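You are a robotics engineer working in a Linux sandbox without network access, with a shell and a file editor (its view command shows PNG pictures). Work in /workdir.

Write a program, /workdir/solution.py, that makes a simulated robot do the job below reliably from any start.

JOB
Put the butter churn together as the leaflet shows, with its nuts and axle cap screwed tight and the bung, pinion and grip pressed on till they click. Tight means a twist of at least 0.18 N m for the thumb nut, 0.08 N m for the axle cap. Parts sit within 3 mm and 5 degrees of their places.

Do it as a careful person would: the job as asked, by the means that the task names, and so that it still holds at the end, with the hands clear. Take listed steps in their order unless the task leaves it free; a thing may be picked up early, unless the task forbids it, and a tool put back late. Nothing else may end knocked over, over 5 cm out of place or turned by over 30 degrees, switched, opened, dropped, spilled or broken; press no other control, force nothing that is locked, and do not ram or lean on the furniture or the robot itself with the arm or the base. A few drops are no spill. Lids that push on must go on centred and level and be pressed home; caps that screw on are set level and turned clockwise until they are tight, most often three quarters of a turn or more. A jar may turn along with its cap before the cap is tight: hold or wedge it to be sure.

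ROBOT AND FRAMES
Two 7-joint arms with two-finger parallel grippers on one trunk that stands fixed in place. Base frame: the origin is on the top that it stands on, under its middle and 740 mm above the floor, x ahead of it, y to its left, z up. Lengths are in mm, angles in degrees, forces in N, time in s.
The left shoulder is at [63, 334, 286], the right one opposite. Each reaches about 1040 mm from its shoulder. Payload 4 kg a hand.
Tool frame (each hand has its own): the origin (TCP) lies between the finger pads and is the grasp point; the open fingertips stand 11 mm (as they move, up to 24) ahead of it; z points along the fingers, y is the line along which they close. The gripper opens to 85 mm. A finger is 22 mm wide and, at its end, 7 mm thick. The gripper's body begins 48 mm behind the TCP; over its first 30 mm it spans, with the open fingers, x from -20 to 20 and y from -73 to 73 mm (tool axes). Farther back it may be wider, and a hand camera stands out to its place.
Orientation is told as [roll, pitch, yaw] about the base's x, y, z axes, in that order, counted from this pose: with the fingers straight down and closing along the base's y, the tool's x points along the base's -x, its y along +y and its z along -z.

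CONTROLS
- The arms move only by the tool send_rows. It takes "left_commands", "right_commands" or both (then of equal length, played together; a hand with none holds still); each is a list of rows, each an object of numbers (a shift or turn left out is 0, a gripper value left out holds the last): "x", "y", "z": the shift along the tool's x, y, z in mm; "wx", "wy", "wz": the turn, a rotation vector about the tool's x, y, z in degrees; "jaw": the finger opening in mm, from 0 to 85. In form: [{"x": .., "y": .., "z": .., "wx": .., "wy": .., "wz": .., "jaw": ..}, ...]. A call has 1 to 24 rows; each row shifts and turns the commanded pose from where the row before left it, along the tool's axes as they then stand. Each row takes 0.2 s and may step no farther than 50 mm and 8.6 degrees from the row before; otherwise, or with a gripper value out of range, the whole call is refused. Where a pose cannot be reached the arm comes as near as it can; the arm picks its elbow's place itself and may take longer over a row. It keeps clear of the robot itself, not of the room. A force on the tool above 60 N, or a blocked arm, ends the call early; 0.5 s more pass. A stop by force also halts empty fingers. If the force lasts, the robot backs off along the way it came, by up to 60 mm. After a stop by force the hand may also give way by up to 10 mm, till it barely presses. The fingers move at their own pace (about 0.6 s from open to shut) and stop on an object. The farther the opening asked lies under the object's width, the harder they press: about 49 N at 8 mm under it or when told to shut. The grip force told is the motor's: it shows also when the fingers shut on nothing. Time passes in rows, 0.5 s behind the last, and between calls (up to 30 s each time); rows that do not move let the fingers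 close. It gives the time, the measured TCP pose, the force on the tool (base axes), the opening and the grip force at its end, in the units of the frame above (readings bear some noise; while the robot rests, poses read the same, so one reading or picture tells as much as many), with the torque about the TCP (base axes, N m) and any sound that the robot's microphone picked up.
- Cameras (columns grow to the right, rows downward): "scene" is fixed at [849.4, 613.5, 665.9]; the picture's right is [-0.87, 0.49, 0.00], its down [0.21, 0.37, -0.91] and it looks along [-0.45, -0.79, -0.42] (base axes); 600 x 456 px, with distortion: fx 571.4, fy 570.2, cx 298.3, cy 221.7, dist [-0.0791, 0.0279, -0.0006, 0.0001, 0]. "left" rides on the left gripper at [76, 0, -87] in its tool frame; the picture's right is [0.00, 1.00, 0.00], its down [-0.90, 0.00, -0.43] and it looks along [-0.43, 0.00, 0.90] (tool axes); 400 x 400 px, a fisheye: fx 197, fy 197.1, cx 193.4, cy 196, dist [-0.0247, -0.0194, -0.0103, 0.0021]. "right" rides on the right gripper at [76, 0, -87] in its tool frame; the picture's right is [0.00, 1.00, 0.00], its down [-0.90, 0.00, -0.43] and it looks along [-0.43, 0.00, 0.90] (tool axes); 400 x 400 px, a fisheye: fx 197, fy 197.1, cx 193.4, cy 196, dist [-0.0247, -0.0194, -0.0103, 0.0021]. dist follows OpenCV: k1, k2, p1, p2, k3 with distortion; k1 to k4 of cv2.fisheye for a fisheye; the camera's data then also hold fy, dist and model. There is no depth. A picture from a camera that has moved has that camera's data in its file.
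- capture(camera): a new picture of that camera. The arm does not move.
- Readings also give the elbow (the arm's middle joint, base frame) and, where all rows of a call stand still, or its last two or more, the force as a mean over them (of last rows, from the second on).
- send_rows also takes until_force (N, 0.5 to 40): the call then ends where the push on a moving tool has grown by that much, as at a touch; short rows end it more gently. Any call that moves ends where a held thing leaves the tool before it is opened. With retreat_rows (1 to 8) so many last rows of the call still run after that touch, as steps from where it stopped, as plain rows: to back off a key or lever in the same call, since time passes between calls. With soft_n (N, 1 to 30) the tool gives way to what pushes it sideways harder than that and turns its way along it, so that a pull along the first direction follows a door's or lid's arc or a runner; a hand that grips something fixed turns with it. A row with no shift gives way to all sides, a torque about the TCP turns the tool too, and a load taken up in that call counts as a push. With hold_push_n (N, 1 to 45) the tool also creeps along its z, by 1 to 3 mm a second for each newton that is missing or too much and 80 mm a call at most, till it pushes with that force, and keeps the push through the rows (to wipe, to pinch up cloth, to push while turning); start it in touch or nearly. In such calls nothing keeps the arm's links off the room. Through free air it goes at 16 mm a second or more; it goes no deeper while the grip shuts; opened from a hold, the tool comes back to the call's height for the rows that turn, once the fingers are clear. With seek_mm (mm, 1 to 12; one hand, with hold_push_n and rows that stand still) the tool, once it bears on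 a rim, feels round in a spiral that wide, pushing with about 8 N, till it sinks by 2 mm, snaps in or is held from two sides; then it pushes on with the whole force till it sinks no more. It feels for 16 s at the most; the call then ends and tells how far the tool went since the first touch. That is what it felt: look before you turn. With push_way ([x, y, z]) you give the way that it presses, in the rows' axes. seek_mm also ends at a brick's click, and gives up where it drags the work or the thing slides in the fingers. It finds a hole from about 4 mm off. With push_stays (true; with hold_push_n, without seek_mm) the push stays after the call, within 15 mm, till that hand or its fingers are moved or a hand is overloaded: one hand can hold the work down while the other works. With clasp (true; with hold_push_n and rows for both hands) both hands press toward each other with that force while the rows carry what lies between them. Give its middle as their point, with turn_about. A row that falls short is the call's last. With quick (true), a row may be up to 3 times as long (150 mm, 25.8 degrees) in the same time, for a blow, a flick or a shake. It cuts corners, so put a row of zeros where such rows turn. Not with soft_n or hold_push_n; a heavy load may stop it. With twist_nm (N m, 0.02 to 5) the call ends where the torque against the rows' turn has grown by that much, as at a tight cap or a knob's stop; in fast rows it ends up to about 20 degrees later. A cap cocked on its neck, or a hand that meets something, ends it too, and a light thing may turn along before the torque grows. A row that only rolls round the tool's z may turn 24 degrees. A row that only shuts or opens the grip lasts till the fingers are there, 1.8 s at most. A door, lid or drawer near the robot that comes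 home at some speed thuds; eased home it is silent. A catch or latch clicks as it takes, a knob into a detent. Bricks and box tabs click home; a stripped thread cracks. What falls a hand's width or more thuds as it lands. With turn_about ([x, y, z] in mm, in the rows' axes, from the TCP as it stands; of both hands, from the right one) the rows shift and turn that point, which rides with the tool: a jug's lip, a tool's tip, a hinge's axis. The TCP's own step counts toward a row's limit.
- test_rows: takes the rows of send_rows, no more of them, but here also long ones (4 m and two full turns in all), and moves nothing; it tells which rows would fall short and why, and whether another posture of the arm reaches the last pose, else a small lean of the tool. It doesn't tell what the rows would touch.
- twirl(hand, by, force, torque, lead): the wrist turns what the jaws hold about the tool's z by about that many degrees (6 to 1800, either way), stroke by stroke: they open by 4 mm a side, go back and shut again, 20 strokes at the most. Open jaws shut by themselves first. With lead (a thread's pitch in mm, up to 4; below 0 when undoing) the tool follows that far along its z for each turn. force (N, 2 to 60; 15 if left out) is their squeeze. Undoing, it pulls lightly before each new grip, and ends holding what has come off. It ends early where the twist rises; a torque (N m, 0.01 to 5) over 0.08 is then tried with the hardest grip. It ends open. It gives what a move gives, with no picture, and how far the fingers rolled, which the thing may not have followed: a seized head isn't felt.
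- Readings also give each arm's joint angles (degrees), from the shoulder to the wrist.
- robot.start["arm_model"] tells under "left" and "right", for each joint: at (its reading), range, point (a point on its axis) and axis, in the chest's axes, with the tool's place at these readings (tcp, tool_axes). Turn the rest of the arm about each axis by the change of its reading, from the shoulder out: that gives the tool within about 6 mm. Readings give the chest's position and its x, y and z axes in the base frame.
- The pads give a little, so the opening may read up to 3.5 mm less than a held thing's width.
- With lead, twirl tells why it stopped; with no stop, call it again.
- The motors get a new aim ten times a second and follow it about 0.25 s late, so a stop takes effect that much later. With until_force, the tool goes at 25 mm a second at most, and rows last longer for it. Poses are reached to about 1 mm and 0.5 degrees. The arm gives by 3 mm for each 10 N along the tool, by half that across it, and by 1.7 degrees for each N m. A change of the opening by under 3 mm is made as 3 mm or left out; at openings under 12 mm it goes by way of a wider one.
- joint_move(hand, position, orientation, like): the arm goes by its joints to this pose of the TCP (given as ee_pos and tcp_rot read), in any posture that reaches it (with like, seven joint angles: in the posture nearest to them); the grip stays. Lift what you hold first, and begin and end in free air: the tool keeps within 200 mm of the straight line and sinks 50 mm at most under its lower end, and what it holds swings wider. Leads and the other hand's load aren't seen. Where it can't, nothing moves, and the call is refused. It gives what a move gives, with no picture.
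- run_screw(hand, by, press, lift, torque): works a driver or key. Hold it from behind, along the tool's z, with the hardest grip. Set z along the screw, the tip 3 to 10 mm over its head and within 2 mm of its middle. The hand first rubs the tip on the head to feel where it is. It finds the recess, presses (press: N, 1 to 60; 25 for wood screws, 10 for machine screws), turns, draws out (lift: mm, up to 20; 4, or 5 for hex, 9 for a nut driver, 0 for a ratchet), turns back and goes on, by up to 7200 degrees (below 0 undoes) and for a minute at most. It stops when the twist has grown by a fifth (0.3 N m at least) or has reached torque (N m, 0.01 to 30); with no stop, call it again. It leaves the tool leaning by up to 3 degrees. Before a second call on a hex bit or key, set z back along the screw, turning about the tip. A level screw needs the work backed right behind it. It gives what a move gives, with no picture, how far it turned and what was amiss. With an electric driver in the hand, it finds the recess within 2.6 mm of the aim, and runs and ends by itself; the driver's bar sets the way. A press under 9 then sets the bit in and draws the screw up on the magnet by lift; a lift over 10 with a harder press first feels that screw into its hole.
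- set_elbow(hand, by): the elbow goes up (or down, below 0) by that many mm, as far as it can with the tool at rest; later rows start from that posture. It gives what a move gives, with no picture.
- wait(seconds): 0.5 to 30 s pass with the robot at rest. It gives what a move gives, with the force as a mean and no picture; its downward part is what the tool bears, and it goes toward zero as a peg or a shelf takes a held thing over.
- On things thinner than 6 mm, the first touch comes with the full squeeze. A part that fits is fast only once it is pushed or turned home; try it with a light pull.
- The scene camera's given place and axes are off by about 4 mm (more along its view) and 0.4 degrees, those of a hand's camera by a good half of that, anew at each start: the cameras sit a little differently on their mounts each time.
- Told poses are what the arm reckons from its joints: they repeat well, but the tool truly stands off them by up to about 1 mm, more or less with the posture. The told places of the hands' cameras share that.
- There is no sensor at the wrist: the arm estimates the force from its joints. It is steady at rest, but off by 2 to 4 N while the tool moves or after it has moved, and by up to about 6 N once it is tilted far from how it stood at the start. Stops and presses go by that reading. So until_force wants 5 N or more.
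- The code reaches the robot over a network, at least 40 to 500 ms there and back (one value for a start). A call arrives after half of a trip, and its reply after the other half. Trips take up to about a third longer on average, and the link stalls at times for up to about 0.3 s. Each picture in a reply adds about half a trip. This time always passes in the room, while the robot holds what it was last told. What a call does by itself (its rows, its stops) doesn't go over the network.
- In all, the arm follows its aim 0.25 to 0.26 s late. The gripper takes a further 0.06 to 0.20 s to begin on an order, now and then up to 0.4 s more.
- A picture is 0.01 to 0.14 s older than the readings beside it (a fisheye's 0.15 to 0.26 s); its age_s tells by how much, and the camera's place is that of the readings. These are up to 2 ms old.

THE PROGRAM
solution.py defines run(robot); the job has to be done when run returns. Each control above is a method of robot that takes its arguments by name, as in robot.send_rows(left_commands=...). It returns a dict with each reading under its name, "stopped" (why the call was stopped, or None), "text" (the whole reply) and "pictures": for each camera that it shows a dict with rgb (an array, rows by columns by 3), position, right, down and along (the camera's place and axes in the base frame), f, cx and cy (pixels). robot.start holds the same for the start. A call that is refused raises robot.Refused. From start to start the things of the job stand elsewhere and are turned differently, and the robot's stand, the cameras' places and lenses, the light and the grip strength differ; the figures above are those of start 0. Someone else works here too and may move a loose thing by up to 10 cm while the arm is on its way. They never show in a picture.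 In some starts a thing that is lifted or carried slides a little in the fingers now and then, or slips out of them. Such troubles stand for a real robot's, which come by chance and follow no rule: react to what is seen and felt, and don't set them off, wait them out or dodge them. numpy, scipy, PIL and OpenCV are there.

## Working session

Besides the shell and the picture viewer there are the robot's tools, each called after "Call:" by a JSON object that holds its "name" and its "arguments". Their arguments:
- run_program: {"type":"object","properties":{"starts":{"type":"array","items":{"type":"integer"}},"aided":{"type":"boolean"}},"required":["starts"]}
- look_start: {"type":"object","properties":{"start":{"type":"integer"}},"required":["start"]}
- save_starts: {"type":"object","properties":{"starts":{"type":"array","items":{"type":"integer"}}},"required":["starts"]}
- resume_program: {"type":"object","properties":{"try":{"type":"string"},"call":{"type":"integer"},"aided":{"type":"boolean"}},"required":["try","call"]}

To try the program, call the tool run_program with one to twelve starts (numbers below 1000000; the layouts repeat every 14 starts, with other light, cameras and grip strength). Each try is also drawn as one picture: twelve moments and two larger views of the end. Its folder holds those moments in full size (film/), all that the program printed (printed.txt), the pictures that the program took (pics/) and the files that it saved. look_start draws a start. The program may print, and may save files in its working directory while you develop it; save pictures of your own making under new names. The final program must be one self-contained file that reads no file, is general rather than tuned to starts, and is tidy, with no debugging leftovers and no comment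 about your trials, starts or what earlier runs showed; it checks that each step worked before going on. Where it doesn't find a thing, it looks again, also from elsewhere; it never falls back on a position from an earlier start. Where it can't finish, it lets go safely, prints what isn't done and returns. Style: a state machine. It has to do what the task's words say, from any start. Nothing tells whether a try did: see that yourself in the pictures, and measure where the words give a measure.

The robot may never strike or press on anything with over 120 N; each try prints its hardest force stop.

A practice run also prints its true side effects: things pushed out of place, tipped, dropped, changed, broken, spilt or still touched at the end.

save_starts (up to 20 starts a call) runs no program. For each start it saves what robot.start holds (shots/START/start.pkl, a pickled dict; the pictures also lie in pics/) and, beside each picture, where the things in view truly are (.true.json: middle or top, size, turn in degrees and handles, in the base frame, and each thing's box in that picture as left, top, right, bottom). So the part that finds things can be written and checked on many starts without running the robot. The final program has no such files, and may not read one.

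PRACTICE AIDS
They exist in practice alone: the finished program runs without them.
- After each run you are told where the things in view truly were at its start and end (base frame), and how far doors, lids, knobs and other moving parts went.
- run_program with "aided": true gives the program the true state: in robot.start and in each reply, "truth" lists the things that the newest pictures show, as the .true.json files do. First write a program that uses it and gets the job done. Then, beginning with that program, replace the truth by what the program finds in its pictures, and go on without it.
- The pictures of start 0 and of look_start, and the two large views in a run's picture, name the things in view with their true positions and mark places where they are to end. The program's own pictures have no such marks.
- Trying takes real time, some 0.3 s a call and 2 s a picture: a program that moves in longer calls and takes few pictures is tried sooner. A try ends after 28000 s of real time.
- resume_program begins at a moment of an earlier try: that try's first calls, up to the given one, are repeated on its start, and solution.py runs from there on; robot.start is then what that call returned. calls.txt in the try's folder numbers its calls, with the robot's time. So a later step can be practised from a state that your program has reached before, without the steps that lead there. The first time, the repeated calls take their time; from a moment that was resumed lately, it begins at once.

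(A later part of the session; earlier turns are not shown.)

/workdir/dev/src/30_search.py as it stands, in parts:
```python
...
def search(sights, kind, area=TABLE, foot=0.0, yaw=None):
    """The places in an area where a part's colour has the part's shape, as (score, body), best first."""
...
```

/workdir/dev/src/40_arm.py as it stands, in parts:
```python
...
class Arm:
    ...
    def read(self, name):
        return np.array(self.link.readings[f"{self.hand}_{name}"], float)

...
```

Call:
{"name": "run_program", "arguments": {"starts": [14,15,16,17,18,19,20,21,22,23,24,25], "aided": true}}

```text
start 14: the program ran to its end; ended at 618 s after 445 calls; force stops 0; side effects: none; picture: runs/018_start14/film.png
truly, at the start (base frame, mm): churn base middle [220.0, -387.0, 96.0], turned 91.0 degrees; churn jar middle [113.0, -218.0, 48.0], turned 88.0 degrees; paddle dasher middle [140.0, -553.0, 85.0], turned 114.0 degrees; churn lid middle [174.0, -90.0, 13.0], turned 79.0 degrees; pillar middle [69.0, -693.0, 70.0], turned 69.0 degrees; pillar middle [88.0, -644.0, 70.0], turned 69.0 degrees; pillar middle [107.0, -596.0, 70.0], turned 69.0 degrees; gear bridge middle [316.0, -607.0, 10.0], turned 108.0 degrees; bearing bush middle [118.0, -684.0, 20.0], turned 69.0 degrees; gear wheel middle [295.0, -230.0, 12.0], turned 90.0 degrees; filler bung middle [137.0, -636.0, 20.0], turned 69.0 degrees; thumb nut middle [431.0, -421.0, 7.0], turned 75.0 degrees; thumb nut middle [379.0, -415.0, 7.0], turned 68.0 degrees; pinion middle [366.0, -334.0, 12.0], turned 91.0 degrees; axle cap middle [430.0, -352.0, 10.0], turned 119.0 degrees; crank grip middle [323.0, -146.0, 20.0], turned 58.0 degrees
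truly, at the end (base frame, mm): churn base middle [239.0, -387.0, 96.0], turned 90.0 degrees; churn jar middle [250.0, -387.0, 68.0], turned 177.0 degrees; paddle dasher middle [251.0, -387.0, 101.0], turned -170.0 degrees; churn lid middle [251.0, -387.0, 122.0], turned 96.0 degrees; pillar middle [184.0, -387.0, 80.0], turned 147.0 degrees; pillar middle [285.0, -324.0, 80.0], turned 148.0 degrees; pillar middle [285.0, -448.0, 80.0], turned 146.0 degrees; gear bridge middle [235.0, -387.0, 150.0], turned 90.0 degrees; bearing bush middle [114.0, -684.0, 25.0], turned 66.0 degrees; gear wheel middle [295.0, -230.0, 12.0], turned 90.0 degrees; filler bung middle [281.0, -384.0, 131.0], turned 104.0 degrees; thumb nut middle [431.0, -421.0, 7.0], turned 75.0 degrees; thumb nut middle [379.0, -415.0, 7.0], turned 68.0 degrees; pinion middle [366.0, -334.0, 12.0], turned 91.0 degrees; axle cap middle [430.0, -352.0, 10.0], turned 119.0 degrees; crank grip middle [323.0, -146.0, 20.0], turned 58.0 degrees
carry: the bridge is no longer between the fingers
take: the bush is no longer between the fingers
find: the bush is not to be seen
find: the bush is not to be seen
find: the bush is not to be seen
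find: the bush is not to be seen
find: the bush is not to be seen
not done: bush, nut, nut, pinion, wheel, cap, grip

start 15: the program ran to its end; ended at 1276 s after 551 calls; force stops 0; side effects: none; picture: runs/018_start15/film.png
truly, at the start (base frame, mm): churn base middle [209.0, -387.0, 96.0], turned 94.0 degrees; churn jar middle [110.0, -191.0, 48.0], turned 95.0 degrees; paddle dasher middle [86.0, -553.0, 85.0], turned 121.0 degrees; churn lid middle [245.0, -103.0, 13.0], turned 88.0 degrees; pillar middle [33.0, -700.0, 70.0], turned 76.0 degrees; pillar middle [46.0, -650.0, 70.0], turned 76.0 degrees; pillar middle [59.0, -599.0, 70.0], turned 76.0 degrees; gear bridge middle [362.0, -648.0, 10.0], turned 96.0 degrees; bearing bush middle [80.0, -685.0, 20.0], turned 76.0 degrees; gear wheel middle [295.0, -230.0, 12.0], turned 90.0 degrees; filler bung middle [93.0, -635.0, 20.0], turned 76.0 degrees; thumb nut middle [336.0, -489.0, 7.0], turned 79.0 degrees; thumb nut middle [364.0, -332.0, 7.0], turned 104.0 degrees; pinion middle [418.0, -427.0, 12.0], turned 89.0 degrees; axle cap middle [412.0, -359.0, 10.0], turned 76.0 degrees; crank grip middle [396.0, -216.0, 20.0], turned 104.0 degrees
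truly, at the end (base frame, mm): churn base middle [206.0, -389.0, 96.0], turned 92.0 degrees; churn jar middle [215.0, -389.0, 68.0], turned -178.0 degrees; paddle dasher middle [215.0, -389.0, 101.0], turned -174.0 degrees; churn lid middle [215.0, -388.0, 122.0], turned 92.0 degrees; pillar middle [151.0, -391.0, 80.0], turned -178.0 degrees; pillar middle [249.0, -325.0, 80.0], turned 179.0 degrees; pillar middle [254.0, -449.0, 80.0], turned 170.0 degrees; gear bridge middle [201.0, -389.0, 149.0], turned 92.0 degrees; bearing bush middle [215.0, -389.0, 149.0], turned 163.0 degrees; gear wheel middle [151.0, -391.0, 171.0], turned 92.0 degrees; filler bung middle [245.0, -387.0, 131.0], turned 103.0 degrees; thumb nut middle [254.0, -449.0, 157.0], turned 106.0 degrees; thumb nut middle [249.0, -325.0, 157.0], turned 94.0 degrees; pinion middle [215.0, -389.0, 171.0], turned 88.0 degrees; axle cap middle [412.0, -359.0, 10.0], turned 76.0 degrees; crank grip middle [396.0, -216.0, 20.0], turned 104.0 degrees
pull_base: the fingers did not get into the base's ring
check: the wheel is not seen at its place
find: the wheel is not to be seen
find: the wheel is not to be seen
find: the wheel is not to be seen
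find: the wheel is not to be seen
find: the wheel is not to be seen
not done: wheel, cap, grip

start 16: the program ran to its end; ended at 493 s after 283 calls; force stops 0; side effects: none; picture: runs/018_start16/film.png
truly, at the start (base frame, mm): churn base middle [210.0, -395.0, 96.0], turned 90.0 degrees; churn jar middle [94.0, -204.0, 48.0], turned 63.0 degrees; paddle dasher middle [132.0, -561.0, 85.0], turned 111.0 degrees; churn lid middle [246.0, -104.0, 13.0], turned 93.0 degrees; pillar middle [55.0, -698.0, 70.0], turned 66.0 degrees; pillar middle [76.0, -650.0, 70.0], turned 66.0 degrees; pillar middle [97.0, -603.0, 70.0], turned 66.0 degrees; gear bridge middle [295.0, -607.0, 10.0], turned 79.0 degrees; bearing bush middle [104.0, -691.0, 20.0], turned 66.0 degrees; gear wheel middle [246.0, -236.0, 12.0], turned 84.0 degrees; filler bung middle [125.0, -643.0, 20.0], turned 66.0 degrees; thumb nut middle [361.0, -487.0, 7.0], turned 80.0 degrees; thumb nut middle [381.0, -416.0, 7.0], turned 91.0 degrees; pinion middle [350.0, -361.0, 12.0], turned 111.0 degrees; axle cap middle [424.0, -318.0, 10.0], turned 129.0 degrees; crank grip middle [371.0, -218.0, 20.0], turned 77.0 degrees
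truly, at the end (base frame, mm): churn base middle [232.0, -395.0, 96.0], turned 90.0 degrees; churn jar middle [242.0, -396.0, 68.0], turned 140.0 degrees; paddle dasher middle [242.0, -396.0, 101.0], turned -175.0 degrees; churn lid middle [242.0, -397.0, 122.0], turned 89.0 degrees; pillar middle [177.0, -396.0, 80.0], turned 150.0 degrees; pillar middle [277.0, -333.0, 80.0], turned 154.0 degrees; pillar middle [277.0, -332.0, 200.0], turned 145.0 degrees; gear bridge middle [295.0, -607.0, 10.0], turned 79.0 degrees; bearing bush middle [104.0, -691.0, 20.0], turned 66.0 degrees; gear wheel middle [246.0, -236.0, 12.0], turned 84.0 degrees; filler bung middle [272.0, -397.0, 131.0], turned 105.0 degrees; thumb nut middle [361.0, -487.0, 7.0], turned 80.0 degrees; thumb nut middle [381.0, -416.0, 7.0], turned 91.0 degrees; pinion middle [350.0, -361.0, 12.0], turned 111.0 degrees; axle cap middle [424.0, -318.0, 10.0], turned 129.0 degrees; crank grip middle [371.0, -218.0, 20.0], turned 77.0 degrees
check: the pillar is not seen at its place
insert: the pillar stays 114 mm too high
not done: pillar, pillar, bridge, bush, nut, nut, pinion, wheel, cap, grip

start 17: the program ran to its end; ended at 216 s after 95 calls; force stops 0; side effects: none; picture: runs/018_start17/film.png
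truly, at the start (base frame, mm): churn base middle [227.0, -389.0, 96.0], turned 85.0 degrees; churn jar middle [170.0, -225.0, 48.0], turned 86.0 degrees; paddle dasher middle [53.0, -500.0, 85.0], turned 134.0 degrees; churn lid middle [185.0, -96.0, 13.0], turned 70.0 degrees; pillar middle [36.0, -656.0, 70.0], turned 89.0 degrees; pillar middle [37.0, -604.0, 70.0], turned 89.0 degrees; pillar middle [37.0, -552.0, 70.0], turned 89.0 degrees; gear bridge middle [270.0, -646.0, 10.0], turned 124.0 degrees; bearing bush middle [79.0, -630.0, 20.0], turned 89.0 degrees; gear wheel middle [295.0, -230.0, 12.0], turned 90.0 degrees; filler bung middle [79.0, -578.0, 20.0], turned 89.0 degrees; thumb nut middle [418.0, -383.0, 7.0], turned 67.0 degrees; thumb nut middle [387.0, -501.0, 7.0], turned 120.0 degrees; pinion middle [346.0, -320.0, 12.0], turned 88.0 degrees; axle cap middle [391.0, -247.0, 10.0], turned 70.0 degrees; crank grip middle [328.0, -111.0, 20.0], turned 125.0 degrees
truly, at the end (base frame, mm): churn base middle [239.0, -390.0, 96.0], turned 85.0 degrees; churn jar middle [249.0, -390.0, 68.0], turned 159.0 degrees; paddle dasher middle [53.0, -500.0, 85.0], turned 134.0 degrees; churn lid middle [185.0, -96.0, 13.0], turned 70.0 degrees; pillar middle [36.0, -656.0, 70.0], turned 89.0 degrees; pillar middle [37.0, -604.0, 70.0], turned 89.0 degrees; pillar middle [37.0, -552.0, 70.0], turned 89.0 degrees; gear bridge middle [270.0, -646.0, 10.0], turned 124.0 degrees; bearing bush middle [79.0, -630.0, 20.0], turned 89.0 degrees; gear wheel middle [295.0, -230.0, 12.0], turned 90.0 degrees; filler bung middle [79.0, -578.0, 20.0], turned 89.0 degrees; thumb nut middle [418.0, -383.0, 7.0], turned 67.0 degrees; thumb nut middle [387.0,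 -501.0, 7.0], turned 120.0 degrees; pinion middle [346.0, -320.0, 12.0], turned 88.0 degrees; axle cap middle [391.0, -247.0, 10.0], turned 70.0 degrees; crank grip middle [328.0, -111.0, 20.0], turned 125.0 degrees
insert: the jar stays 8 mm too high
not done: jar, dasher, lid, bung, pillar, pillar, pillar, bridge, bush, nut, nut, pinion, wheel, cap, grip

start 18: the program crashed; ended at 400 s after 276 calls; force stops 0; side effects: none; picture: runs/018_start18/film.png
truly, at the start (base frame, mm): churn base middle [209.0, -391.0, 96.0], turned 91.0 degrees; churn jar middle [119.0, -204.0, 48.0], turned 84.0 degrees; paddle dasher middle [54.0, -551.0, 85.0], turned 159.0 degrees; churn lid middle [283.0, -103.0, 13.0], turned 73.0 degrees; pillar middle [103.0, -700.0, 70.0], turned 114.0 degrees; pillar middle [82.0, -652.0, 70.0], turned 114.0 degrees; pillar middle [61.0, -604.0, 70.0], turned 114.0 degrees; gear bridge middle [365.0, -643.0, 10.0], turned 97.0 degrees; bearing bush middle [131.0, -659.0, 20.0], turned 114.0 degrees; gear wheel middle [258.0, -236.0, 12.0], turned 92.0 degrees; filler bung middle [110.0, -611.0, 20.0], turned 114.0 degrees; thumb nut middle [322.0, -515.0, 7.0], turned 103.0 degrees; thumb nut middle [374.0, -432.0, 7.0], turned 67.0 degrees; pinion middle [382.0, -364.0, 12.0], turned 108.0 degrees; axle cap middle [400.0, -239.0, 10.0], turned 101.0 degrees; crank grip middle [391.0, -143.0, 20.0], turned 89.0 degrees
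truly, at the end (base frame, mm): churn base middle [236.0, -390.0, 96.0], turned 91.0 degrees; churn jar middle [247.0, -390.0, 68.0], turned 168.0 degrees; paddle dasher middle [246.0, -390.0, 101.0], turned -108.0 degrees; churn lid middle [247.0, -391.0, 122.0], turned 92.0 degrees; pillar middle [181.0, -391.0, 80.0], turned -161.0 degrees; pillar middle [280.0, -327.0, 80.0], turned -158.0 degrees; pillar middle [284.0, -451.0, 80.0], turned -151.0 degrees; gear bridge middle [365.0, -643.0, 10.0], turned 97.0 degrees; bearing bush middle [132.0, -659.0, 20.0], turned 114.0 degrees; gear wheel middle [258.0, -236.0, 12.0], turned 92.0 degrees; filler bung middle [277.0, -390.0, 131.0], turned 105.0 degrees; thumb nut middle [322.0, -515.0, 7.0], turned 103.0 degrees; thumb nut middle [374.0, -432.0, 7.0], turned 67.0 degrees; pinion middle [382.0, -364.0, 12.0], turned 108.0 degrees; axle cap middle [400.0, -239.0, 10.0], turned 101.0 degrees; crank grip middle [391.0, -143.0, 20.0], turned 89.0 degrees
check: the pillar is not seen at its place
Traceback (most recent call last):
  File "solution.py", line 1266, in run
    _J[0].run()
    ~~~~~~~~~^^
  File "solution.py", line 854, in run
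    state = state()
  File "solution.py", line 1256, in g
    try: return f(self)
                ~^^^^^^
  File "solution.py", line 1014, in find
    if not self.locate(self.step.kind, sights):
           ~~~~~~~~~~~^^^^^^^^^^^^^^^^^^^^^^^^
  File "solution.py", line 888, in locate
    least_score, least_shown = EVIDENCE[kind]
                               ~~~~~~~~^^^^^^
KeyError: 'pillar'

start 19: the program ran to its end; ended at 1201 s after 519 calls; force stops 0; side effects: none; picture: runs/018_start19/film.png
truly, at the start (base frame, mm): churn base middle [210.0, -395.0, 96.0], turned 90.0 degrees; churn jar middle [81.0, -206.0, 48.0], turned 87.0 degrees; paddle dasher middle [109.0, -558.0, 85.0], turned 122.0 degrees; churn lid middle [215.0, -98.0, 13.0], turned 100.0 degrees; pillar middle [61.0, -707.0, 70.0], turned 77.0 degrees; pillar middle [72.0, -656.0, 70.0], turned 77.0 degrees; pillar middle [84.0, -605.0, 70.0], turned 77.0 degrees; gear bridge middle [262.0, -644.0, 10.0], turned 95.0 degrees; bearing bush middle [108.0, -690.0, 20.0], turned 77.0 degrees; gear wheel middle [288.0, -233.0, 12.0], turned 93.0 degrees; filler bung middle [119.0, -640.0, 20.0], turned 77.0 degrees; thumb nut middle [322.0, -525.0, 7.0], turned 87.0 degrees; thumb nut middle [326.0, -356.0, 7.0], turned 64.0 degrees; pinion middle [427.0, -414.0, 12.0], turned 83.0 degrees; axle cap middle [417.0, -327.0, 10.0], turned 103.0 degrees; crank grip middle [369.0, -252.0, 20.0], turned 78.0 degrees
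truly, at the end (base frame, mm): churn base middle [234.0, -395.0, 96.0], turned 90.0 degrees; churn jar middle [245.0, -396.0, 68.0], turned 165.0 degrees; paddle dasher middle [245.0, -396.0, 101.0], turned -170.0 degrees; churn lid middle [245.0, -396.0, 122.0], turned 90.0 degrees; pillar middle [179.0, -396.0, 80.0], turned 169.0 degrees; pillar middle [280.0, -333.0, 80.0], turned 166.0 degrees; pillar middle [280.0, -458.0, 80.0], turned 163.0 degrees; gear bridge middle [230.0, -396.0, 149.0], turned 90.0 degrees; bearing bush middle [245.0, -396.0, 149.0], turned 158.0 degrees; gear wheel middle [179.0, -396.0, 171.0], turned 89.0 degrees; filler bung middle [275.0, -396.0, 131.0], turned 110.0 degrees; thumb nut middle [280.0, -333.0, 157.0], turned 106.0 degrees; thumb nut middle [280.0, -457.0, 157.0], turned 56.0 degrees; pinion middle [245.0, -396.0, 171.0], turned 88.0 degrees; axle cap middle [179.0, -395.0, 188.0], turned 106.0 degrees; crank grip middle [180.0, -362.0, 187.0], turned 15.0 degrees

start 20: the program crashed; ended at 524 s after 288 calls; force stops 0; side effects: none; picture: runs/018_start20/film.png
truly, at the start (base frame, mm): churn base middle [203.0, -387.0, 96.0], turned 94.0 degrees; churn jar middle [80.0, -207.0, 48.0], turned 91.0 degrees; paddle dasher middle [112.0, -563.0, 85.0], turned 136.0 degrees; churn lid middle [175.0, -83.0, 13.0], turned 82.0 degrees; pillar middle [99.0, -719.0, 70.0], turned 91.0 degrees; pillar middle [99.0, -667.0, 70.0], turned 91.0 degrees; pillar middle [98.0, -615.0, 70.0], turned 91.0 degrees; gear bridge middle [287.0, -650.0, 10.0], turned 66.0 degrees; bearing bush middle [141.0, -692.0, 20.0], turned 91.0 degrees; gear wheel middle [295.0, -230.0, 12.0], turned 90.0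 degrees; filler bung middle [140.0, -640.0, 20.0], turned 91.0 degrees; thumb nut middle [407.0, -475.0, 7.0], turned 120.0 degrees; thumb nut middle [237.0, -512.0, 7.0], turned 98.0 degrees; pinion middle [369.0, -356.0, 12.0], turned 86.0 degrees; axle cap middle [432.0, -306.0, 10.0], turned 87.0 degrees; crank grip middle [435.0, -234.0, 20.0], turned 100.0 degrees
truly, at the end (base frame, mm): churn base middle [238.0, -384.0, 96.0], turned 94.0 degrees; churn jar middle [249.0, -383.0, 68.0], turned 173.0 degrees; paddle dasher middle [248.0, -382.0, 101.0], turned -141.0 degrees; churn lid middle [248.0, -383.0, 122.0], turned 93.0 degrees; pillar middle [100.0, -719.0, 70.0], turned 96.0 degrees; pillar middle [183.0, -389.0, 80.0], turned -178.0 degrees; pillar middle [279.0, -318.0, 80.0], turned -176.0 degrees; gear bridge middle [287.0, -650.0, 10.0], turned 66.0 degrees; bearing bush middle [141.0, -692.0, 20.0], turned 91.0 degrees; gear wheel middle [295.0, -230.0, 12.0], turned 90.0 degrees; filler bung middle [279.0, -381.0, 132.0], turned 104.0 degrees; thumb nut middle [407.0, -475.0, 7.0], turned 120.0 degrees; thumb nut middle [237.0, -512.0, 7.0], turned 98.0 degrees; pinion middle [369.0, -356.0, 12.0], turned 86.0 degrees; axle cap middle [432.0, -306.0, 10.0], turned 87.0 degrees; crank grip middle [435.0, -234.0, 20.0], turned 100.0 degrees
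take: the part is not where it was
take: the pillar is no longer between the fingers
Traceback (most recent call last):
  File "solution.py", line 1266, in run
    _J[0].run()
    ~~~~~~~~~^^
  File "solution.py", line 854, in run
    state = state()
  File "solution.py", line 1256, in g
    try: return f(self)
                ~^^^^^^
  File "solution.py", line 1014, in find
    if not self.locate(self.step.kind, sights):
           ~~~~~~~~~~~^^^^^^^^^^^^^^^^^^^^^^^^
  File "solution.py", line 888, in locate
    least_score, least_shown = EVIDENCE[kind]
                               ~~~~~~~~^^^^^^
KeyError: 'pillar'

start 21: the program crashed; ended at 368 s after 264 calls; force stops 0; side effects: none; picture: runs/018_start21/film.png
truly, at the start (base frame, mm): churn base middle [212.0, -386.0, 96.0], turned 95.0 degrees; churn jar middle [92.0, -205.0, 48.0], turned 95.0 degrees; paddle dasher middle [49.0, -545.0, 85.0], turned 162.0 degrees; churn lid middle [200.0, -78.0, 13.0], turned 91.0 degrees; pillar middle [107.0, -691.0, 70.0], turned 117.0 degrees; pillar middle [84.0, -645.0, 70.0], turned 117.0 degrees; pillar middle [60.0, -599.0, 70.0], turned 117.0 degrees; gear bridge middle [356.0, -642.0, 10.0], turned 89.0 degrees; bearing bush middle [133.0, -649.0, 20.0], turned 117.0 degrees; gear wheel middle [295.0, -230.0, 12.0], turned 90.0 degrees; filler bung middle [109.0, -602.0, 20.0], turned 117.0 degrees; thumb nut middle [326.0, -528.0, 7.0], turned 80.0 degrees; thumb nut middle [392.0, -493.0, 7.0], turned 99.0 degrees; pinion middle [391.0, -365.0, 12.0], turned 104.0 degrees; axle cap middle [404.0, -239.0, 10.0], turned 88.0 degrees; crank grip middle [375.0, -183.0, 20.0], turned 93.0 degrees
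truly, at the end (base frame, mm): churn base middle [238.0, -383.0, 96.0], turned 95.0 degrees; churn jar middle [248.0, -382.0, 68.0], turned 176.0 degrees; paddle dasher middle [248.0, -382.0, 101.0], turned -100.0 degrees; churn lid middle [248.0, -382.0, 122.0], turned 95.0 degrees; pillar middle [183.0, -388.0, 80.0], turned -155.0 degrees; pillar middle [278.0, -318.0, 80.0], turned -151.0 degrees; pillar middle [289.0, -441.0, 80.0], turned -141.0 degrees; gear bridge middle [356.0, -642.0, 10.0], turned 89.0 degrees; bearing bush middle [133.0, -649.0, 20.0], turned 117.0 degrees; gear wheel middle [295.0, -230.0, 12.0], turned 90.0 degrees; filler bung middle [278.0, -379.0, 131.0], turned 103.0 degrees; thumb nut middle [326.0, -528.0, 7.0], turned 80.0 degrees; thumb nut middle [392.0, -493.0, 7.0], turned 99.0 degrees; pinion middle [391.0, -365.0, 12.0], turned 104.0 degrees; axle cap middle [404.0, -239.0, 10.0], turned 88.0 degrees; crank grip middle [375.0, -183.0, 20.0], turned 93.0 degrees
check: the pillar is not seen at its place
Traceback (most recent call last):
  File "solution.py", line 1266, in run
    _J[0].run()
    ~~~~~~~~~^^
  File "solution.py", line 854, in run
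    state = state()
  File "solution.py", line 1256, in g
    try: return f(self)
                ~^^^^^^
  File "solution.py", line 1014, in find
    if not self.locate(self.step.kind, sights):
           ~~~~~~~~~~~^^^^^^^^^^^^^^^^^^^^^^^^
  File "solution.py", line 888, in locate
    least_score, least_shown = EVIDENCE[kind]
                               ~~~~~~~~^^^^^^
KeyError: 'pillar'

start 22: the program ran to its end; ended at 592 s after 392 calls; force stops 0; side effects: none; picture: runs/018_start22/film.png
truly, at the start (base frame, mm): churn base middle [210.0, -345.0, 96.0], turned 90.0 degrees; churn jar middle [83.0, -178.0, 48.0], turned 67.0 degrees; paddle dasher middle [142.0, -494.0, 85.0], turned 142.0 degrees; churn lid middle [153.0, -41.0, 13.0], turned 98.0 degrees; pillar middle [145.0, -650.0, 70.0], turned 97.0 degrees; pillar middle [139.0, -599.0, 70.0], turned 97.0 degrees; pillar middle [133.0, -547.0, 70.0], turned 97.0 degrees; gear bridge middle [298.0, -611.0, 10.0], turned 82.0 degrees; bearing bush middle [184.0, -620.0, 20.0], turned 97.0 degrees; gear wheel middle [275.0, -187.0, 12.0], turned 93.0 degrees; filler bung middle [178.0, -568.0, 20.0], turned 97.0 degrees; thumb nut middle [323.0, -477.0, 7.0], turned 95.0 degrees; thumb nut middle [336.0, -287.0, 7.0], turned 58.0 degrees; pinion middle [400.0, -279.0, 12.0], turned 111.0 degrees; axle cap middle [378.0, -225.0, 10.0], turned 85.0 degrees; crank grip middle [307.0, -68.0, 20.0], turned 56.0 degrees
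truly, at the end (base frame, mm): churn base middle [210.0, -345.0, 96.0], turned 90.0 degrees; churn jar middle [221.0, -345.0, 68.0], turned 157.0 degrees; paddle dasher middle [221.0, -345.0, 101.0], turned -155.0 degrees; churn lid middle [222.0, -345.0, 122.0], turned 91.0 degrees; pillar middle [155.0, -345.0, 80.0], turned 173.0 degrees; pillar middle [256.0, -283.0, 80.0], turned 173.0 degrees; pillar middle [256.0, -408.0, 80.0], turned 171.0 degrees; gear bridge middle [206.0, -345.0, 150.0], turned 90.0 degrees; bearing bush middle [221.0, -345.0, 149.0], turned 164.0 degrees; gear wheel middle [275.0, -187.0, 12.0], turned 93.0 degrees; filler bung middle [252.0, -344.0, 131.0], turned 100.0 degrees; thumb nut middle [323.0, -477.0, 7.0], turned 95.0 degrees; thumb nut middle [337.0, -299.0, 7.0], turned 54.0 degrees; pinion middle [400.0, -279.0, 12.0], turned 111.0 degrees; axle cap middle [378.0, -225.0, 10.0], turned 85.0 degrees; crank grip middle [307.0, -68.0, 20.0], turned 56.0 degrees
take: the part is not where it was
check: the bush is not seen at its place
take: the fingers read 0.0 mm on the bush
take: the fingers read 0.0 mm on the bush
take: the fingers read 0.0 mm on the bush
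take: the fingers read 0.0 mm on the bush
take: the fingers read 0.0 mm on the bush
not done: bush, nut, nut, pinion, wheel, cap, grip

start 23: the program ran to its end; ended at 610 s after 431 calls; force stops 0; side effects: none; picture: runs/018_start23/film.png
truly, at the start (base frame, mm): churn base middle [210.0, -395.0, 96.0], turned 90.0 degrees; churn jar middle [83.0, -196.0, 48.0], turned 72.0 degrees; paddle dasher middle [102.0, -560.0, 85.0], turned 124.0 degrees; churn lid middle [261.0, -102.0, 13.0], turned 108.0 degrees; pillar middle [59.0, -711.0, 70.0], turned 79.0 degrees; pillar middle [69.0, -659.0, 70.0], turned 79.0 degrees; pillar middle [78.0, -608.0, 70.0], turned 79.0 degrees; gear bridge middle [303.0, -646.0, 10.0], turned 89.0 degrees; bearing bush middle [105.0, -693.0, 20.0], turned 79.0 degrees; gear wheel middle [300.0, -240.0, 12.0], turned 89.0 degrees; filler bung middle [115.0, -642.0, 20.0], turned 79.0 degrees; thumb nut middle [239.0, -524.0, 7.0], turned 125.0 degrees; thumb nut middle [350.0, -413.0, 7.0], turned 57.0 degrees; pinion middle [332.0, -330.0, 12.0], turned 90.0 degrees; axle cap middle [386.0, -268.0, 10.0], turned 125.0 degrees; crank grip middle [382.0, -177.0, 20.0], turned 86.0 degrees
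truly, at the end (base frame, mm): churn base middle [236.0, -395.0, 96.0], turned 90.0 degrees; churn jar middle [246.0, -396.0, 68.0], turned 149.0 degrees; paddle dasher middle [246.0, -395.0, 101.0], turned -147.0 degrees; churn lid middle [246.0, -395.0, 122.0], turned 89.0 degrees; pillar middle [180.0, -395.0, 80.0], turned 170.0 degrees; pillar middle [282.0, -333.0, 80.0], turned 169.0 degrees; pillar middle [281.0, -457.0, 80.0], turned 167.0 degrees; gear bridge middle [231.0, -395.0, 150.0], turned 90.0 degrees; bearing bush middle [246.0, -395.0, 149.0], turned 162.0 degrees; gear wheel middle [300.0, -240.0, 12.0], turned 89.0 degrees; filler bung middle [276.0, -396.0, 131.0], turned 100.0 degrees; thumb nut middle [239.0, -524.0, 7.0], turned 125.0 degrees; thumb nut middle [350.0, -413.0, 7.0], turned 57.0 degrees; pinion middle [332.0, -330.0, 12.0], turned 90.0 degrees; axle cap middle [386.0, -268.0, 10.0], turned 125.0 degrees; crank grip middle [382.0, -177.0, 20.0], turned 86.0 degrees
check: the bush is not seen at its place
find: the bush is not to be seen
find: the bush is not to be seen
find: the bush is not to be seen
find: the bush is not to be seen
find: the bush is not to be seen
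not done: bush, nut, nut, pinion, wheel, cap, grip

start 24: the program ran to its end; ended at 741 s after 454 calls; force stops 0; side effects: none; picture: runs/018_start24/film.png
truly, at the start (base frame, mm): churn base middle [231.0, -388.0, 96.0], turned 95.0 degrees; churn jar middle [76.0, -202.0, 48.0], turned 72.0 degrees; paddle dasher middle [69.0, -536.0, 85.0], turned 153.0 degrees; churn lid middle [313.0, -96.0, 13.0], turned 85.0 degrees; pillar middle [103.0, -689.0, 70.0], turned 108.0 degrees; pillar middle [87.0, -639.0, 70.0], turned 108.0 degrees; pillar middle [71.0, -590.0, 70.0], turned 108.0 degrees; gear bridge middle [273.0, -640.0, 10.0], turned 84.0 degrees; bearing bush middle [135.0, -651.0, 20.0], turned 108.0 degrees; gear wheel middle [295.0, -230.0, 12.0], turned 90.0 degrees; filler bung middle [119.0, -601.0, 20.0], turned 108.0 degrees; thumb nut middle [422.0, -443.0, 7.0], turned 120.0 degrees; thumb nut middle [358.0, -489.0, 7.0], turned 91.0 degrees; pinion middle [378.0, -361.0, 12.0], turned 65.0 degrees; axle cap middle [402.0, -284.0, 10.0], turned 113.0 degrees; crank grip middle [383.0, -233.0, 20.0], turned 74.0 degrees
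truly, at the end (base frame, mm): churn base middle [238.0, -388.0, 96.0], turned 95.0 degrees; churn jar middle [249.0, -387.0, 68.0], turned 156.0 degrees; paddle dasher middle [249.0, -387.0, 101.0], turned -113.0 degrees; churn lid middle [249.0, -386.0, 122.0], turned 97.0 degrees; pillar middle [183.0, -393.0, 80.0], turned -164.0 degrees; pillar middle [278.0, -322.0, 80.0], turned -162.0 degrees; pillar middle [289.0, -446.0, 80.0], turned -160.0 degrees; gear bridge middle [234.0, -388.0, 150.0], turned 95.0 degrees; bearing bush middle [248.0, -386.0, 149.0], turned -173.0 degrees; gear wheel middle [295.0, -230.0, 12.0], turned 90.0 degrees; filler bung middle [279.0, -382.0, 131.0], turned 113.0 degrees; thumb nut middle [422.0, -443.0, 7.0], turned 120.0 degrees; thumb nut middle [358.0, -489.0, 7.0], turned 91.0 degrees; pinion middle [378.0, -361.0, 12.0], turned 65.0 degrees; axle cap middle [402.0, -284.0, 10.0], turned 113.0 degrees; crank grip middle [383.0, -233.0, 20.0], turned 74.0 degrees
take: the part is not where it was
check: the bush is not seen at its place
find: the bush is not to be seen
find: the bush is not to be seen
find: the bush is not to be seen
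find: the bush is not to be seen
find: the bush is not to be seen
not done: bush, nut, nut, pinion, wheel, cap, grip

start 25: the program ran to its end; ended at 250 s after 101 calls; force stops 0; side effects: none; picture: runs/018_start25/film.png
truly, at the start (base frame, mm): churn base middle [225.0, -387.0, 96.0], turned 85.0 degrees; churn jar middle [103.0, -190.0, 48.0], turned 70.0 degrees; paddle dasher middle [74.0, -538.0, 85.0], turned 143.0 degrees; churn lid middle [240.0, -95.0, 13.0], turned 92.0 degrees; pillar middle [82.0, -694.0, 70.0], turned 98.0 degrees; pillar middle [74.0, -643.0, 70.0], turned 98.0 degrees; pillar middle [67.0, -591.0, 70.0], turned 98.0 degrees; gear bridge middle [315.0, -633.0, 10.0], turned 114.0 degrees; bearing bush middle [120.0, -663.0, 20.0], turned 98.0 degrees; gear wheel middle [295.0, -230.0, 12.0], turned 90.0 degrees; filler bung middle [112.0, -611.0, 20.0], turned 98.0 degrees; thumb nut middle [420.0, -439.0, 7.0], turned 74.0 degrees; thumb nut middle [358.0, -424.0, 7.0], turned 100.0 degrees; pinion middle [371.0, -333.0, 12.0], turned 116.0 degrees; axle cap middle [385.0, -266.0, 10.0], turned 70.0 degrees; crank grip middle [405.0, -207.0, 20.0], turned 112.0 degrees
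truly, at the end (base frame, mm): churn base middle [241.0, -389.0, 96.0], turned 85.0 degrees; churn jar middle [250.0, -388.0, 68.0], turned 153.0 degrees; paddle dasher middle [74.0, -538.0, 85.0], turned 143.0 degrees; churn lid middle [240.0, -95.0, 13.0], turned 92.0 degrees; pillar middle [82.0, -694.0, 70.0], turned 98.0 degrees; pillar middle [74.0, -643.0, 70.0], turned 98.0 degrees; pillar middle [67.0, -591.0, 70.0], turned 98.0 degrees; gear bridge middle [315.0, -633.0, 10.0], turned 114.0 degrees; bearing bush middle [120.0, -663.0, 20.0], turned 98.0 degrees; gear wheel middle [295.0, -230.0, 12.0], turned 90.0 degrees; filler bung middle [112.0, -611.0, 20.0], turned 98.0 degrees; thumb nut middle [420.0, -439.0, 7.0], turned 74.0 degrees; thumb nut middle [358.0, -424.0, 7.0], turned 100.0 degrees; pinion middle [371.0, -333.0, 12.0], turned 116.0 degrees; axle cap middle [385.0, -266.0, 10.0], turned 70.0 degrees; crank grip middle [405.0, -207.0, 20.0], turned 112.0 degrees
insert: the jar stays 6 mm too high
not done: jar, dasher, lid, bung, pillar, pillar, pillar, bridge, bush, nut, nut, pinion, wheel, cap, grip
```

```bash
cd /workdir; python3 dev/sum.py 018 | grep -v 'find:\|final' | cut -c1-200
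```

```text
018_start14 END 618.2 left 7 lid=pS
      bridge:carry: the bridge is no longer between the fingers
      bush:take: the bush is no longer between the fingers
018_start15 END 1275.6 left 3 pillar=pS bridge=pWS ~nut=2162 2124 wheel=pWSW
      jar:pull_base: the fingers did not get into the base's ring
      wheel:check: the wheel is not seen at its place
018_start16 END 492.3 left 10 pillar=ppSSSSS
      pillar:check: the pillar is not seen at its place
      pillar:insert: the pillar stays 114 mm too high
018_start17 END 215.9 left 15 jar=pSSSSS
      jar:insert: the jar stays 8 mm too high
018_start18 END 400.2 left 9 pillar=p
      pillar:check: the pillar is not seen at its place
018_start19 END 1200.4 left 0 aside=1 ~nut=2171 2171 wheel=pW cap=p ~cap=1442 grip=p
018_start20 END 523.3 left 9 
      jar:take: the part is not where it was
      pillar:take: the pillar is no longer between the fingers
018_start21 END 367.5 left 9 
      pillar:check: the pillar is not seen at its place
018_start22 END 591.5 left 7 lid=pS bridge=pWS bush=pS
      jar:take: the part is not where it was
      bush:check: the bush is not seen at its place
      bush:take: the fingers read 0.0 mm on the bush
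      bush:take: the fingers read 0.0 mm on the bush
      bush:take: the fingers read 0.0 mm on the bush
      bush:take: the fingers read 0.0 mm on the bush
      bush:take: the fingers read 0.0 mm on the bush
018_start23 END 610.0 left 7 dasher=p lid=pS bush=pS
      bush:check: the bush is not seen at its place
018_start24 END 740.0 left 7 lid=pS bush=pS
      bridge:take: the part is not where it was
      bush:check: the bush is not seen at its place
018_start25 END 249.3 left 15 jar=pSSSSS
      jar:insert: the jar stays 6 mm too high
```

```bash
cd /workdir; for s in 14 20; do echo == $s; dev/S 018_start$s | grep -n 'TROUBLE' | head -3; grep -B7 -A2 'no longer between' runs/018_start$s/log.txt | sed 's/  */ /g' | cut -c1-230; done
```

```text
== 14
195: TROUBLE in carry: the bridge is no longer between the fingers
233: TROUBLE in take: the bush is no longer between the fingers
243: TROUBLE in find: the bush is not to be seen
 . 404.6 send_1 [ 300.7 -611.9 27.9] h18.2 l-0.2 F[-0.7 0.4 -0.2] w33.3
 . 405.4 send_1 [ 301.1 -612. 26.9] h18.1 l0.2 F[-1.9 0.6 -1.5] w33.3
 . 406.2 send_1 [ 301. -612.3 26.9] h18.2 l0.2 F[-2. 0.4 -1.5] w33.3
 . 407.5 send_1 [ 300.7 -612.5 26.8] h18.2 l-0.1 F[-1.7 0.2 -0.4] w16.0
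 . 408.9 send_4 [ 300.2 -612.6 51.3] h18.2 l0.0 F[-0.6 0.5 -1.7] w16.0
carry bridge t=408.9
 . 410.4 send_15 [ 299.7 -612.1 194.5] h18.2 l-0.2 F[-1.4 0.1 0.1] w0.0 heard: thud stopped in row 5 (right hand): the held thing left the tool; the commanded pose is now the measured one
 TROUBLE in carry: the bridge is no longer between the fingers
recover bridge t=410.4
 . 411.6 send_1 [ 299.7 -612. 194.4] h18.2 l-0.1 F[-1.2 0.4 0.5] w40.0
--
 fit 0.60/85 moved [-0.1 -0.2 0. ] bush [ 115.8 -683.2 11. ] y-21.8 ERR [-1.2 0.8 -0. ]
 . 482.2 send_1 [ 116. -683.4 69.4] h-80.9 l0.0 F[-1.4 -0.3 0.1] w36.1
 . 483.8 send_5 {'until_force': 9} [ 115.3 -682.9 48.6] h-80.9 l0.1 F[-0.8 0.4 0.8] w36.1
 . 484.6 send_1 [ 115.5 -683.3 49.1] h-80.9 l0.0 F[-0.8 0.5 0.7] w36.1
 . 485.5 send_1 [ 115.8 -683.6 47.8] h-80.9 l0.0 F[-1.1 0.6 1.4] w36.1
 . 486.7 send_1 [ 115.8 -683.5 47.7] h-80.9 l0.0 F[-1. 1. 1.3] w21.3
 . 488.3 send_4 [ 116.4 -683.9 72.2] h-80.9 l0.0 F[-1.3 -0.5 0.6] w0.0 stopped in row 4 (right hand): the held thing left the tool; the commanded pose is now the measured one
 TROUBLE in take: the bush is no longer between the fingers
recover bush t=488.3
 . 489.5 send_1 [ 116.3 -683.9 72.1] h-80.9 l0.0 F[-1.4 -0.5 0.5] w40.0
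== 20
70: TROUBLE in take: the part is not where it was
158: TROUBLE in take: the pillar is no longer between the fingers
 . 378.4 send_1 [ 99.3 -721.9 170.5] h-84.5 l12.0 F[-1.5 -0.2 0. ] w32.0
 look #33 
 fit 0.51/157 moved [-0.4 -0.3 0. ] pillar [ 99.3 -718. 10. ] y0.9 ERR [ 0.3 1. -0. ]
 . 381.4 send_6 {'until_force': 9} [ 99.2 -722.2 141. ] h-84.5 l12.1 F[ 1.8 0.1 -0.4] w32.0
 . 382.6 send_1 [ 99.9 -721.2 140.2] h-84.5 l12.1 F[ 1.7 -0.4 -1.7] w32.0
 . 384.2 send_1 [ 99.6 -721.3 140.1] h-84.2 l12.0 F[ 0.9 -0.8 -2.1] w17.2
 . 386.0 send_6 [ 99.8 -721.1 170.4] h-84.2 l12.0 F[ 1.4 -1.7 -1.9] w0.0 stopped in row 5 (right hand): the held thing left the tool; the commanded pose is now the measured one
 TROUBLE in take: the pillar is no longer between the fingers
recover pillar t=386.0
 . 387.6 send_1 [ 99.8 -721.1 170.4] h-84.2 l12.1 F[ 1.3 -1.8 -2. ] w40.0
```

```bash
cd /workdir; python3 - <<'E'
import glob,re,numpy as np
for d in sorted(glob.glob('runs/01[78]_*')):
    L=open(d+'/log.txt').read().splitlines(); out=[]
    for i,l in enumerate(L):
        m=re.match(r'\s+look #(\d+) (\w+) .*ERR \[(.*?)\](.*)',l)
        if m:
            e=np.array(m.group(3).split(),float); t=re.search(r'TILT (\d+)',m.group(4)); dy=re.search(r'dy(\S+)',m.group(4))
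            if np.linalg.norm(e)>1.9 or (t and int(t.group(1))>1) or (dy and abs(float(dy.group(1)))>1.5): out.append(f'#{m.group(1)} {m.group(2)} {e.tolist()}{m.group(4)}')
    print(d[5:],' | '.join(out))
E
```

```text
017_start0 #41 bridge [0.9, -0.4, 0.7] dy-120.5
017_start5 #19 dasher [-0.8, -0.4, 1.7] | #50 bridge [0.4, -0.1, -0.1] dy-120.6
018_start14 
018_start15 #12 jar [0.9, -2.0, 1.1] | #16 dasher [1.8, -2.4, 0.3] | #28 pillar [-2.5, -1.9, 0.4] TILT 1 | #32 pillar [-1.1, -2.2, 0.0] TILT 1 | #36 pillar [-1.4, -1.5, 0.5] TILT 1 | #40 bridge [-3.0, -0.5, 1.1] dy-0.3 TILT 1 | #44 bush [-1.3, -0.7, -1.3] TILT 1 | #48 nut [-2.2, -1.1, -1.2] TILT 1 | #56 pinion [0.3, -2.0, 2.3] TILT 1 | #60 wheel [0.2, -2.1, 2.5] dy0.3 TILT 1
018_start16 
018_start17 
018_start18 #17 dasher [2.3, 0.1, -0.1]
018_start19 
018_start20 #26 lid [0.1, -0.6, 0.5] dy1.7 | #40 pillar [-1.9, -0.9, -2.2]
018_start21 #17 dasher [1.9, 0.3, 1.0]
018_start22 
018_start23 #13 jar [-0.5, -2.0, 0.4] TILT 1 | #45 bush [1.9, -0.4, 0.3]
018_start24 #17 dasher [1.8, -0.5, 0.4]
018_start25 #13 jar [-1.0, -0.4, 7.1] TILT 1
```

```bash
cd /workdir; dev/D 018_start17 '^carry_jar' '^recover' 170 | head -40; dev/D 018_start15 '^pull_base' '^recover' 170 | head -16
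```

```text
carry_jar jar t=95.5
 . 96.4 1 [215. -216.6 143.] h-79.0 l0.3 F[1.1 1.2 -2.5] w4.9
 . 99.0 10 [206.9 -179.3 143.9] h-4.6 l0.3 F[0.5 0.3 -1.8] w4.9
 . 100.2 3 [207.5 -245.3 143.4] h-4.7 l0.0 F[1.4 0.1 -1.8] w4.9
 . 104.0 16 uf: 9 [240.7 -313.3 143.1] h-4.7 l0.2 F[0.2 0.9 -4.] w4.9
 . 106.0 7 uf: 9 [252.4 -346.3 144.2] h-4.8 l0.2 F[0.9 0.9 -1.4] w4.9
aim jar t=106.0
 . 106.7 1 [252. -346.3 144.4] h-4.8 l0.2 F[0.9 1. -1.3] w4.9
 look #13 jar [248.2 -392.6 50.9] y74.0 ERR [0.2 -1.6 0.9]
 fit 0.74/1122 moved [-0.1 -0.3 0.] base [248.5 -392.7 0.] y-5.0 ERR [-0.4 -1.8 0.] dy-0.0
 fit 0.49/445 moved [-1.1 0.1 0.] jar [247.1 -392.5 50.9] y74.0 ERR [-0.9 -1.5 0.9]
 . 109.2 3 [254.2 -347.5 123.1] h-5.2 l0.4 F[0.2 0.3 -2.9] w4.9
 . 110.0 1 [253.7 -347.2 122.4] h-5.3 l0.4 F[-0.7 0.2 -1.9] w4.9
 . 110.8 1 [253.6 -347.4 122.5] h-5.3 l0.4 F[-0.8 -0.2 -1.9] w4.9
 . 111.6 1 [253.5 -346.4 122.6] h-4.8 l0.1 F[-0.3 0.8 -2.5] w4.9
insert jar t=111.6
 . 113.1 6 uf: 7.0 [253.3 -346.3 120.7] h-4.7 l0.1 F[0.2 1.1 -0.1] w4.9 @ 5 (left hand): 
 . 114.7 5 push: 8 [253.2 -346.8 120.7] h-4.8 l0.1 F[0.1 1.1 4.4] w4.9
 . 116.0 5 uf: 7.0 [253. -346.4 120.7] h-4.7 l0.1 F[0.7 1.7 0.8] w4.9 @ 4 (left hand): 
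 . 133.2 5 push: 8, seek_mm: 1.5 [253.1 -346. 120.7] h-4.2 l-0.2 F[1.3 0.1 5.4] w4.9 the left tool went since the first touch: [-0.5, 0.8, -0.1]
 . 134.6 5 uf: 7.0 [252.7 -345.3 120.7] h-4.8 l-0.2 F[-0.4 1.1 -0.1] w4.9 @ 4 (left hand): 
 . 151.8 5 push: 8, seek_mm: 2.0 [252.7 -344.8 120.7] h-5.0 l-0.2 F[0. 0.4 3.9] w4.9 the left tool went since the first touch: [-0.1, 0.5, -0.1]
 . 153.2 5 uf: 7.0 [253. -344.7 120.6] h-5.0 l-0.2 F[0.5 -1.5 -2.5] w4.9 @ 4 (left hand): 
 . 170.4 5 push: 8, seek_mm: 2.5 [251.7 -343.9 120.6] h-3.6 l-0.3 F[3.4 -1.6 4.5] w4.9 the left tool went since the first touch: [-1.7, 0.3, 0.0]
 . 171.8 5 uf: 7.0 [251.6 -343.3 120.9] h-4.4 l-0.4 F[2.6 -3.9 0.8] w4.9 @ 4 (left hand): 
 . 189.0 5 push: 8, seek_mm: 3.0 [252.3 -345.2 120.4] h-5.7 l-0.1 F[3.4 1.2 4.7] w4.9 the left tool went since the first touch: [0.6, -1.6, 0.0]
 . 190.2 5 uf: 7.0 [251.4 -344.7 120.7] h-4.6 l-0.3 F[3.2 0.2 0.] w4.9 @ 3 (left hand): 
 . 207.2 5 push: 8, seek_mm: 3.5 [253.4 -341.9 120.4] h-6.4 l-0.2 F[1.8 -5. 4.7] w4.9 the left tool went since the first touch: [2.4, 3.2, -0.4]
 TROUBLE in insert: the jar stays 8 mm too high
recover jar t=207.2
pull_base jar t=45.8
 . 50.7 4 [255. -386.8 239.] h3.2 l15.3 F[-1.2 1. -0.4] w0.0
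 . 52.1 3 [254.5 -386.9 200.5] h3.2 l14.9 F[0.1 -0.5 1.4] w0.0
 . 53.2 1 [254.7 -386.8 200.9] h3.2 l14.8 F[0.3 -0.2 1.5] w0.0
 look #6 
 fit 0.80/685 moved [-0.3 0.1 0.] base [217.4 -388.2 0.] y3.1 ERR [-1.6 -1.9 0.] dy-0.9
 . 55.0 1 [254.5 -385.9 189.8] h3.2 l15.2 F[-0.3 1.5 -0.1] w0.0
 . 60.6 24 uf: 7.0 [256.1 -386.2 75.1] h3.2 l14.9 F[-1. 0.5 0.8] w0.0
 . 62.1 3 uf: 7.0 [256.1 -386.8 60.7] h3.2 l14.9 F[0. 0.4 0.6] w0.0
 . 63.3 1 [255.5 -385.4 58.1] h3.2 l15.0 F[2.3 1.3 0.5] w0.0
 . 64.4 1 [255.2 -385.6 58.1] h3.3 l15.1 F[3.1 2.2 1.4] w0.0
 . 65.5 1 [254.9 -386.3 58.1] h3.4 l15.2 F[3.7 3.9 2.1] w0.0
 . 66.9 8 uf: 7.0 [254.7 -386.2 56.4] h3.2 l15.3 F[1.8 2.9 1.] w0.0 @ 3 
 TROUBLE in pull_base: the fingers did not get into the bases ring
recover jar t=66.9
```

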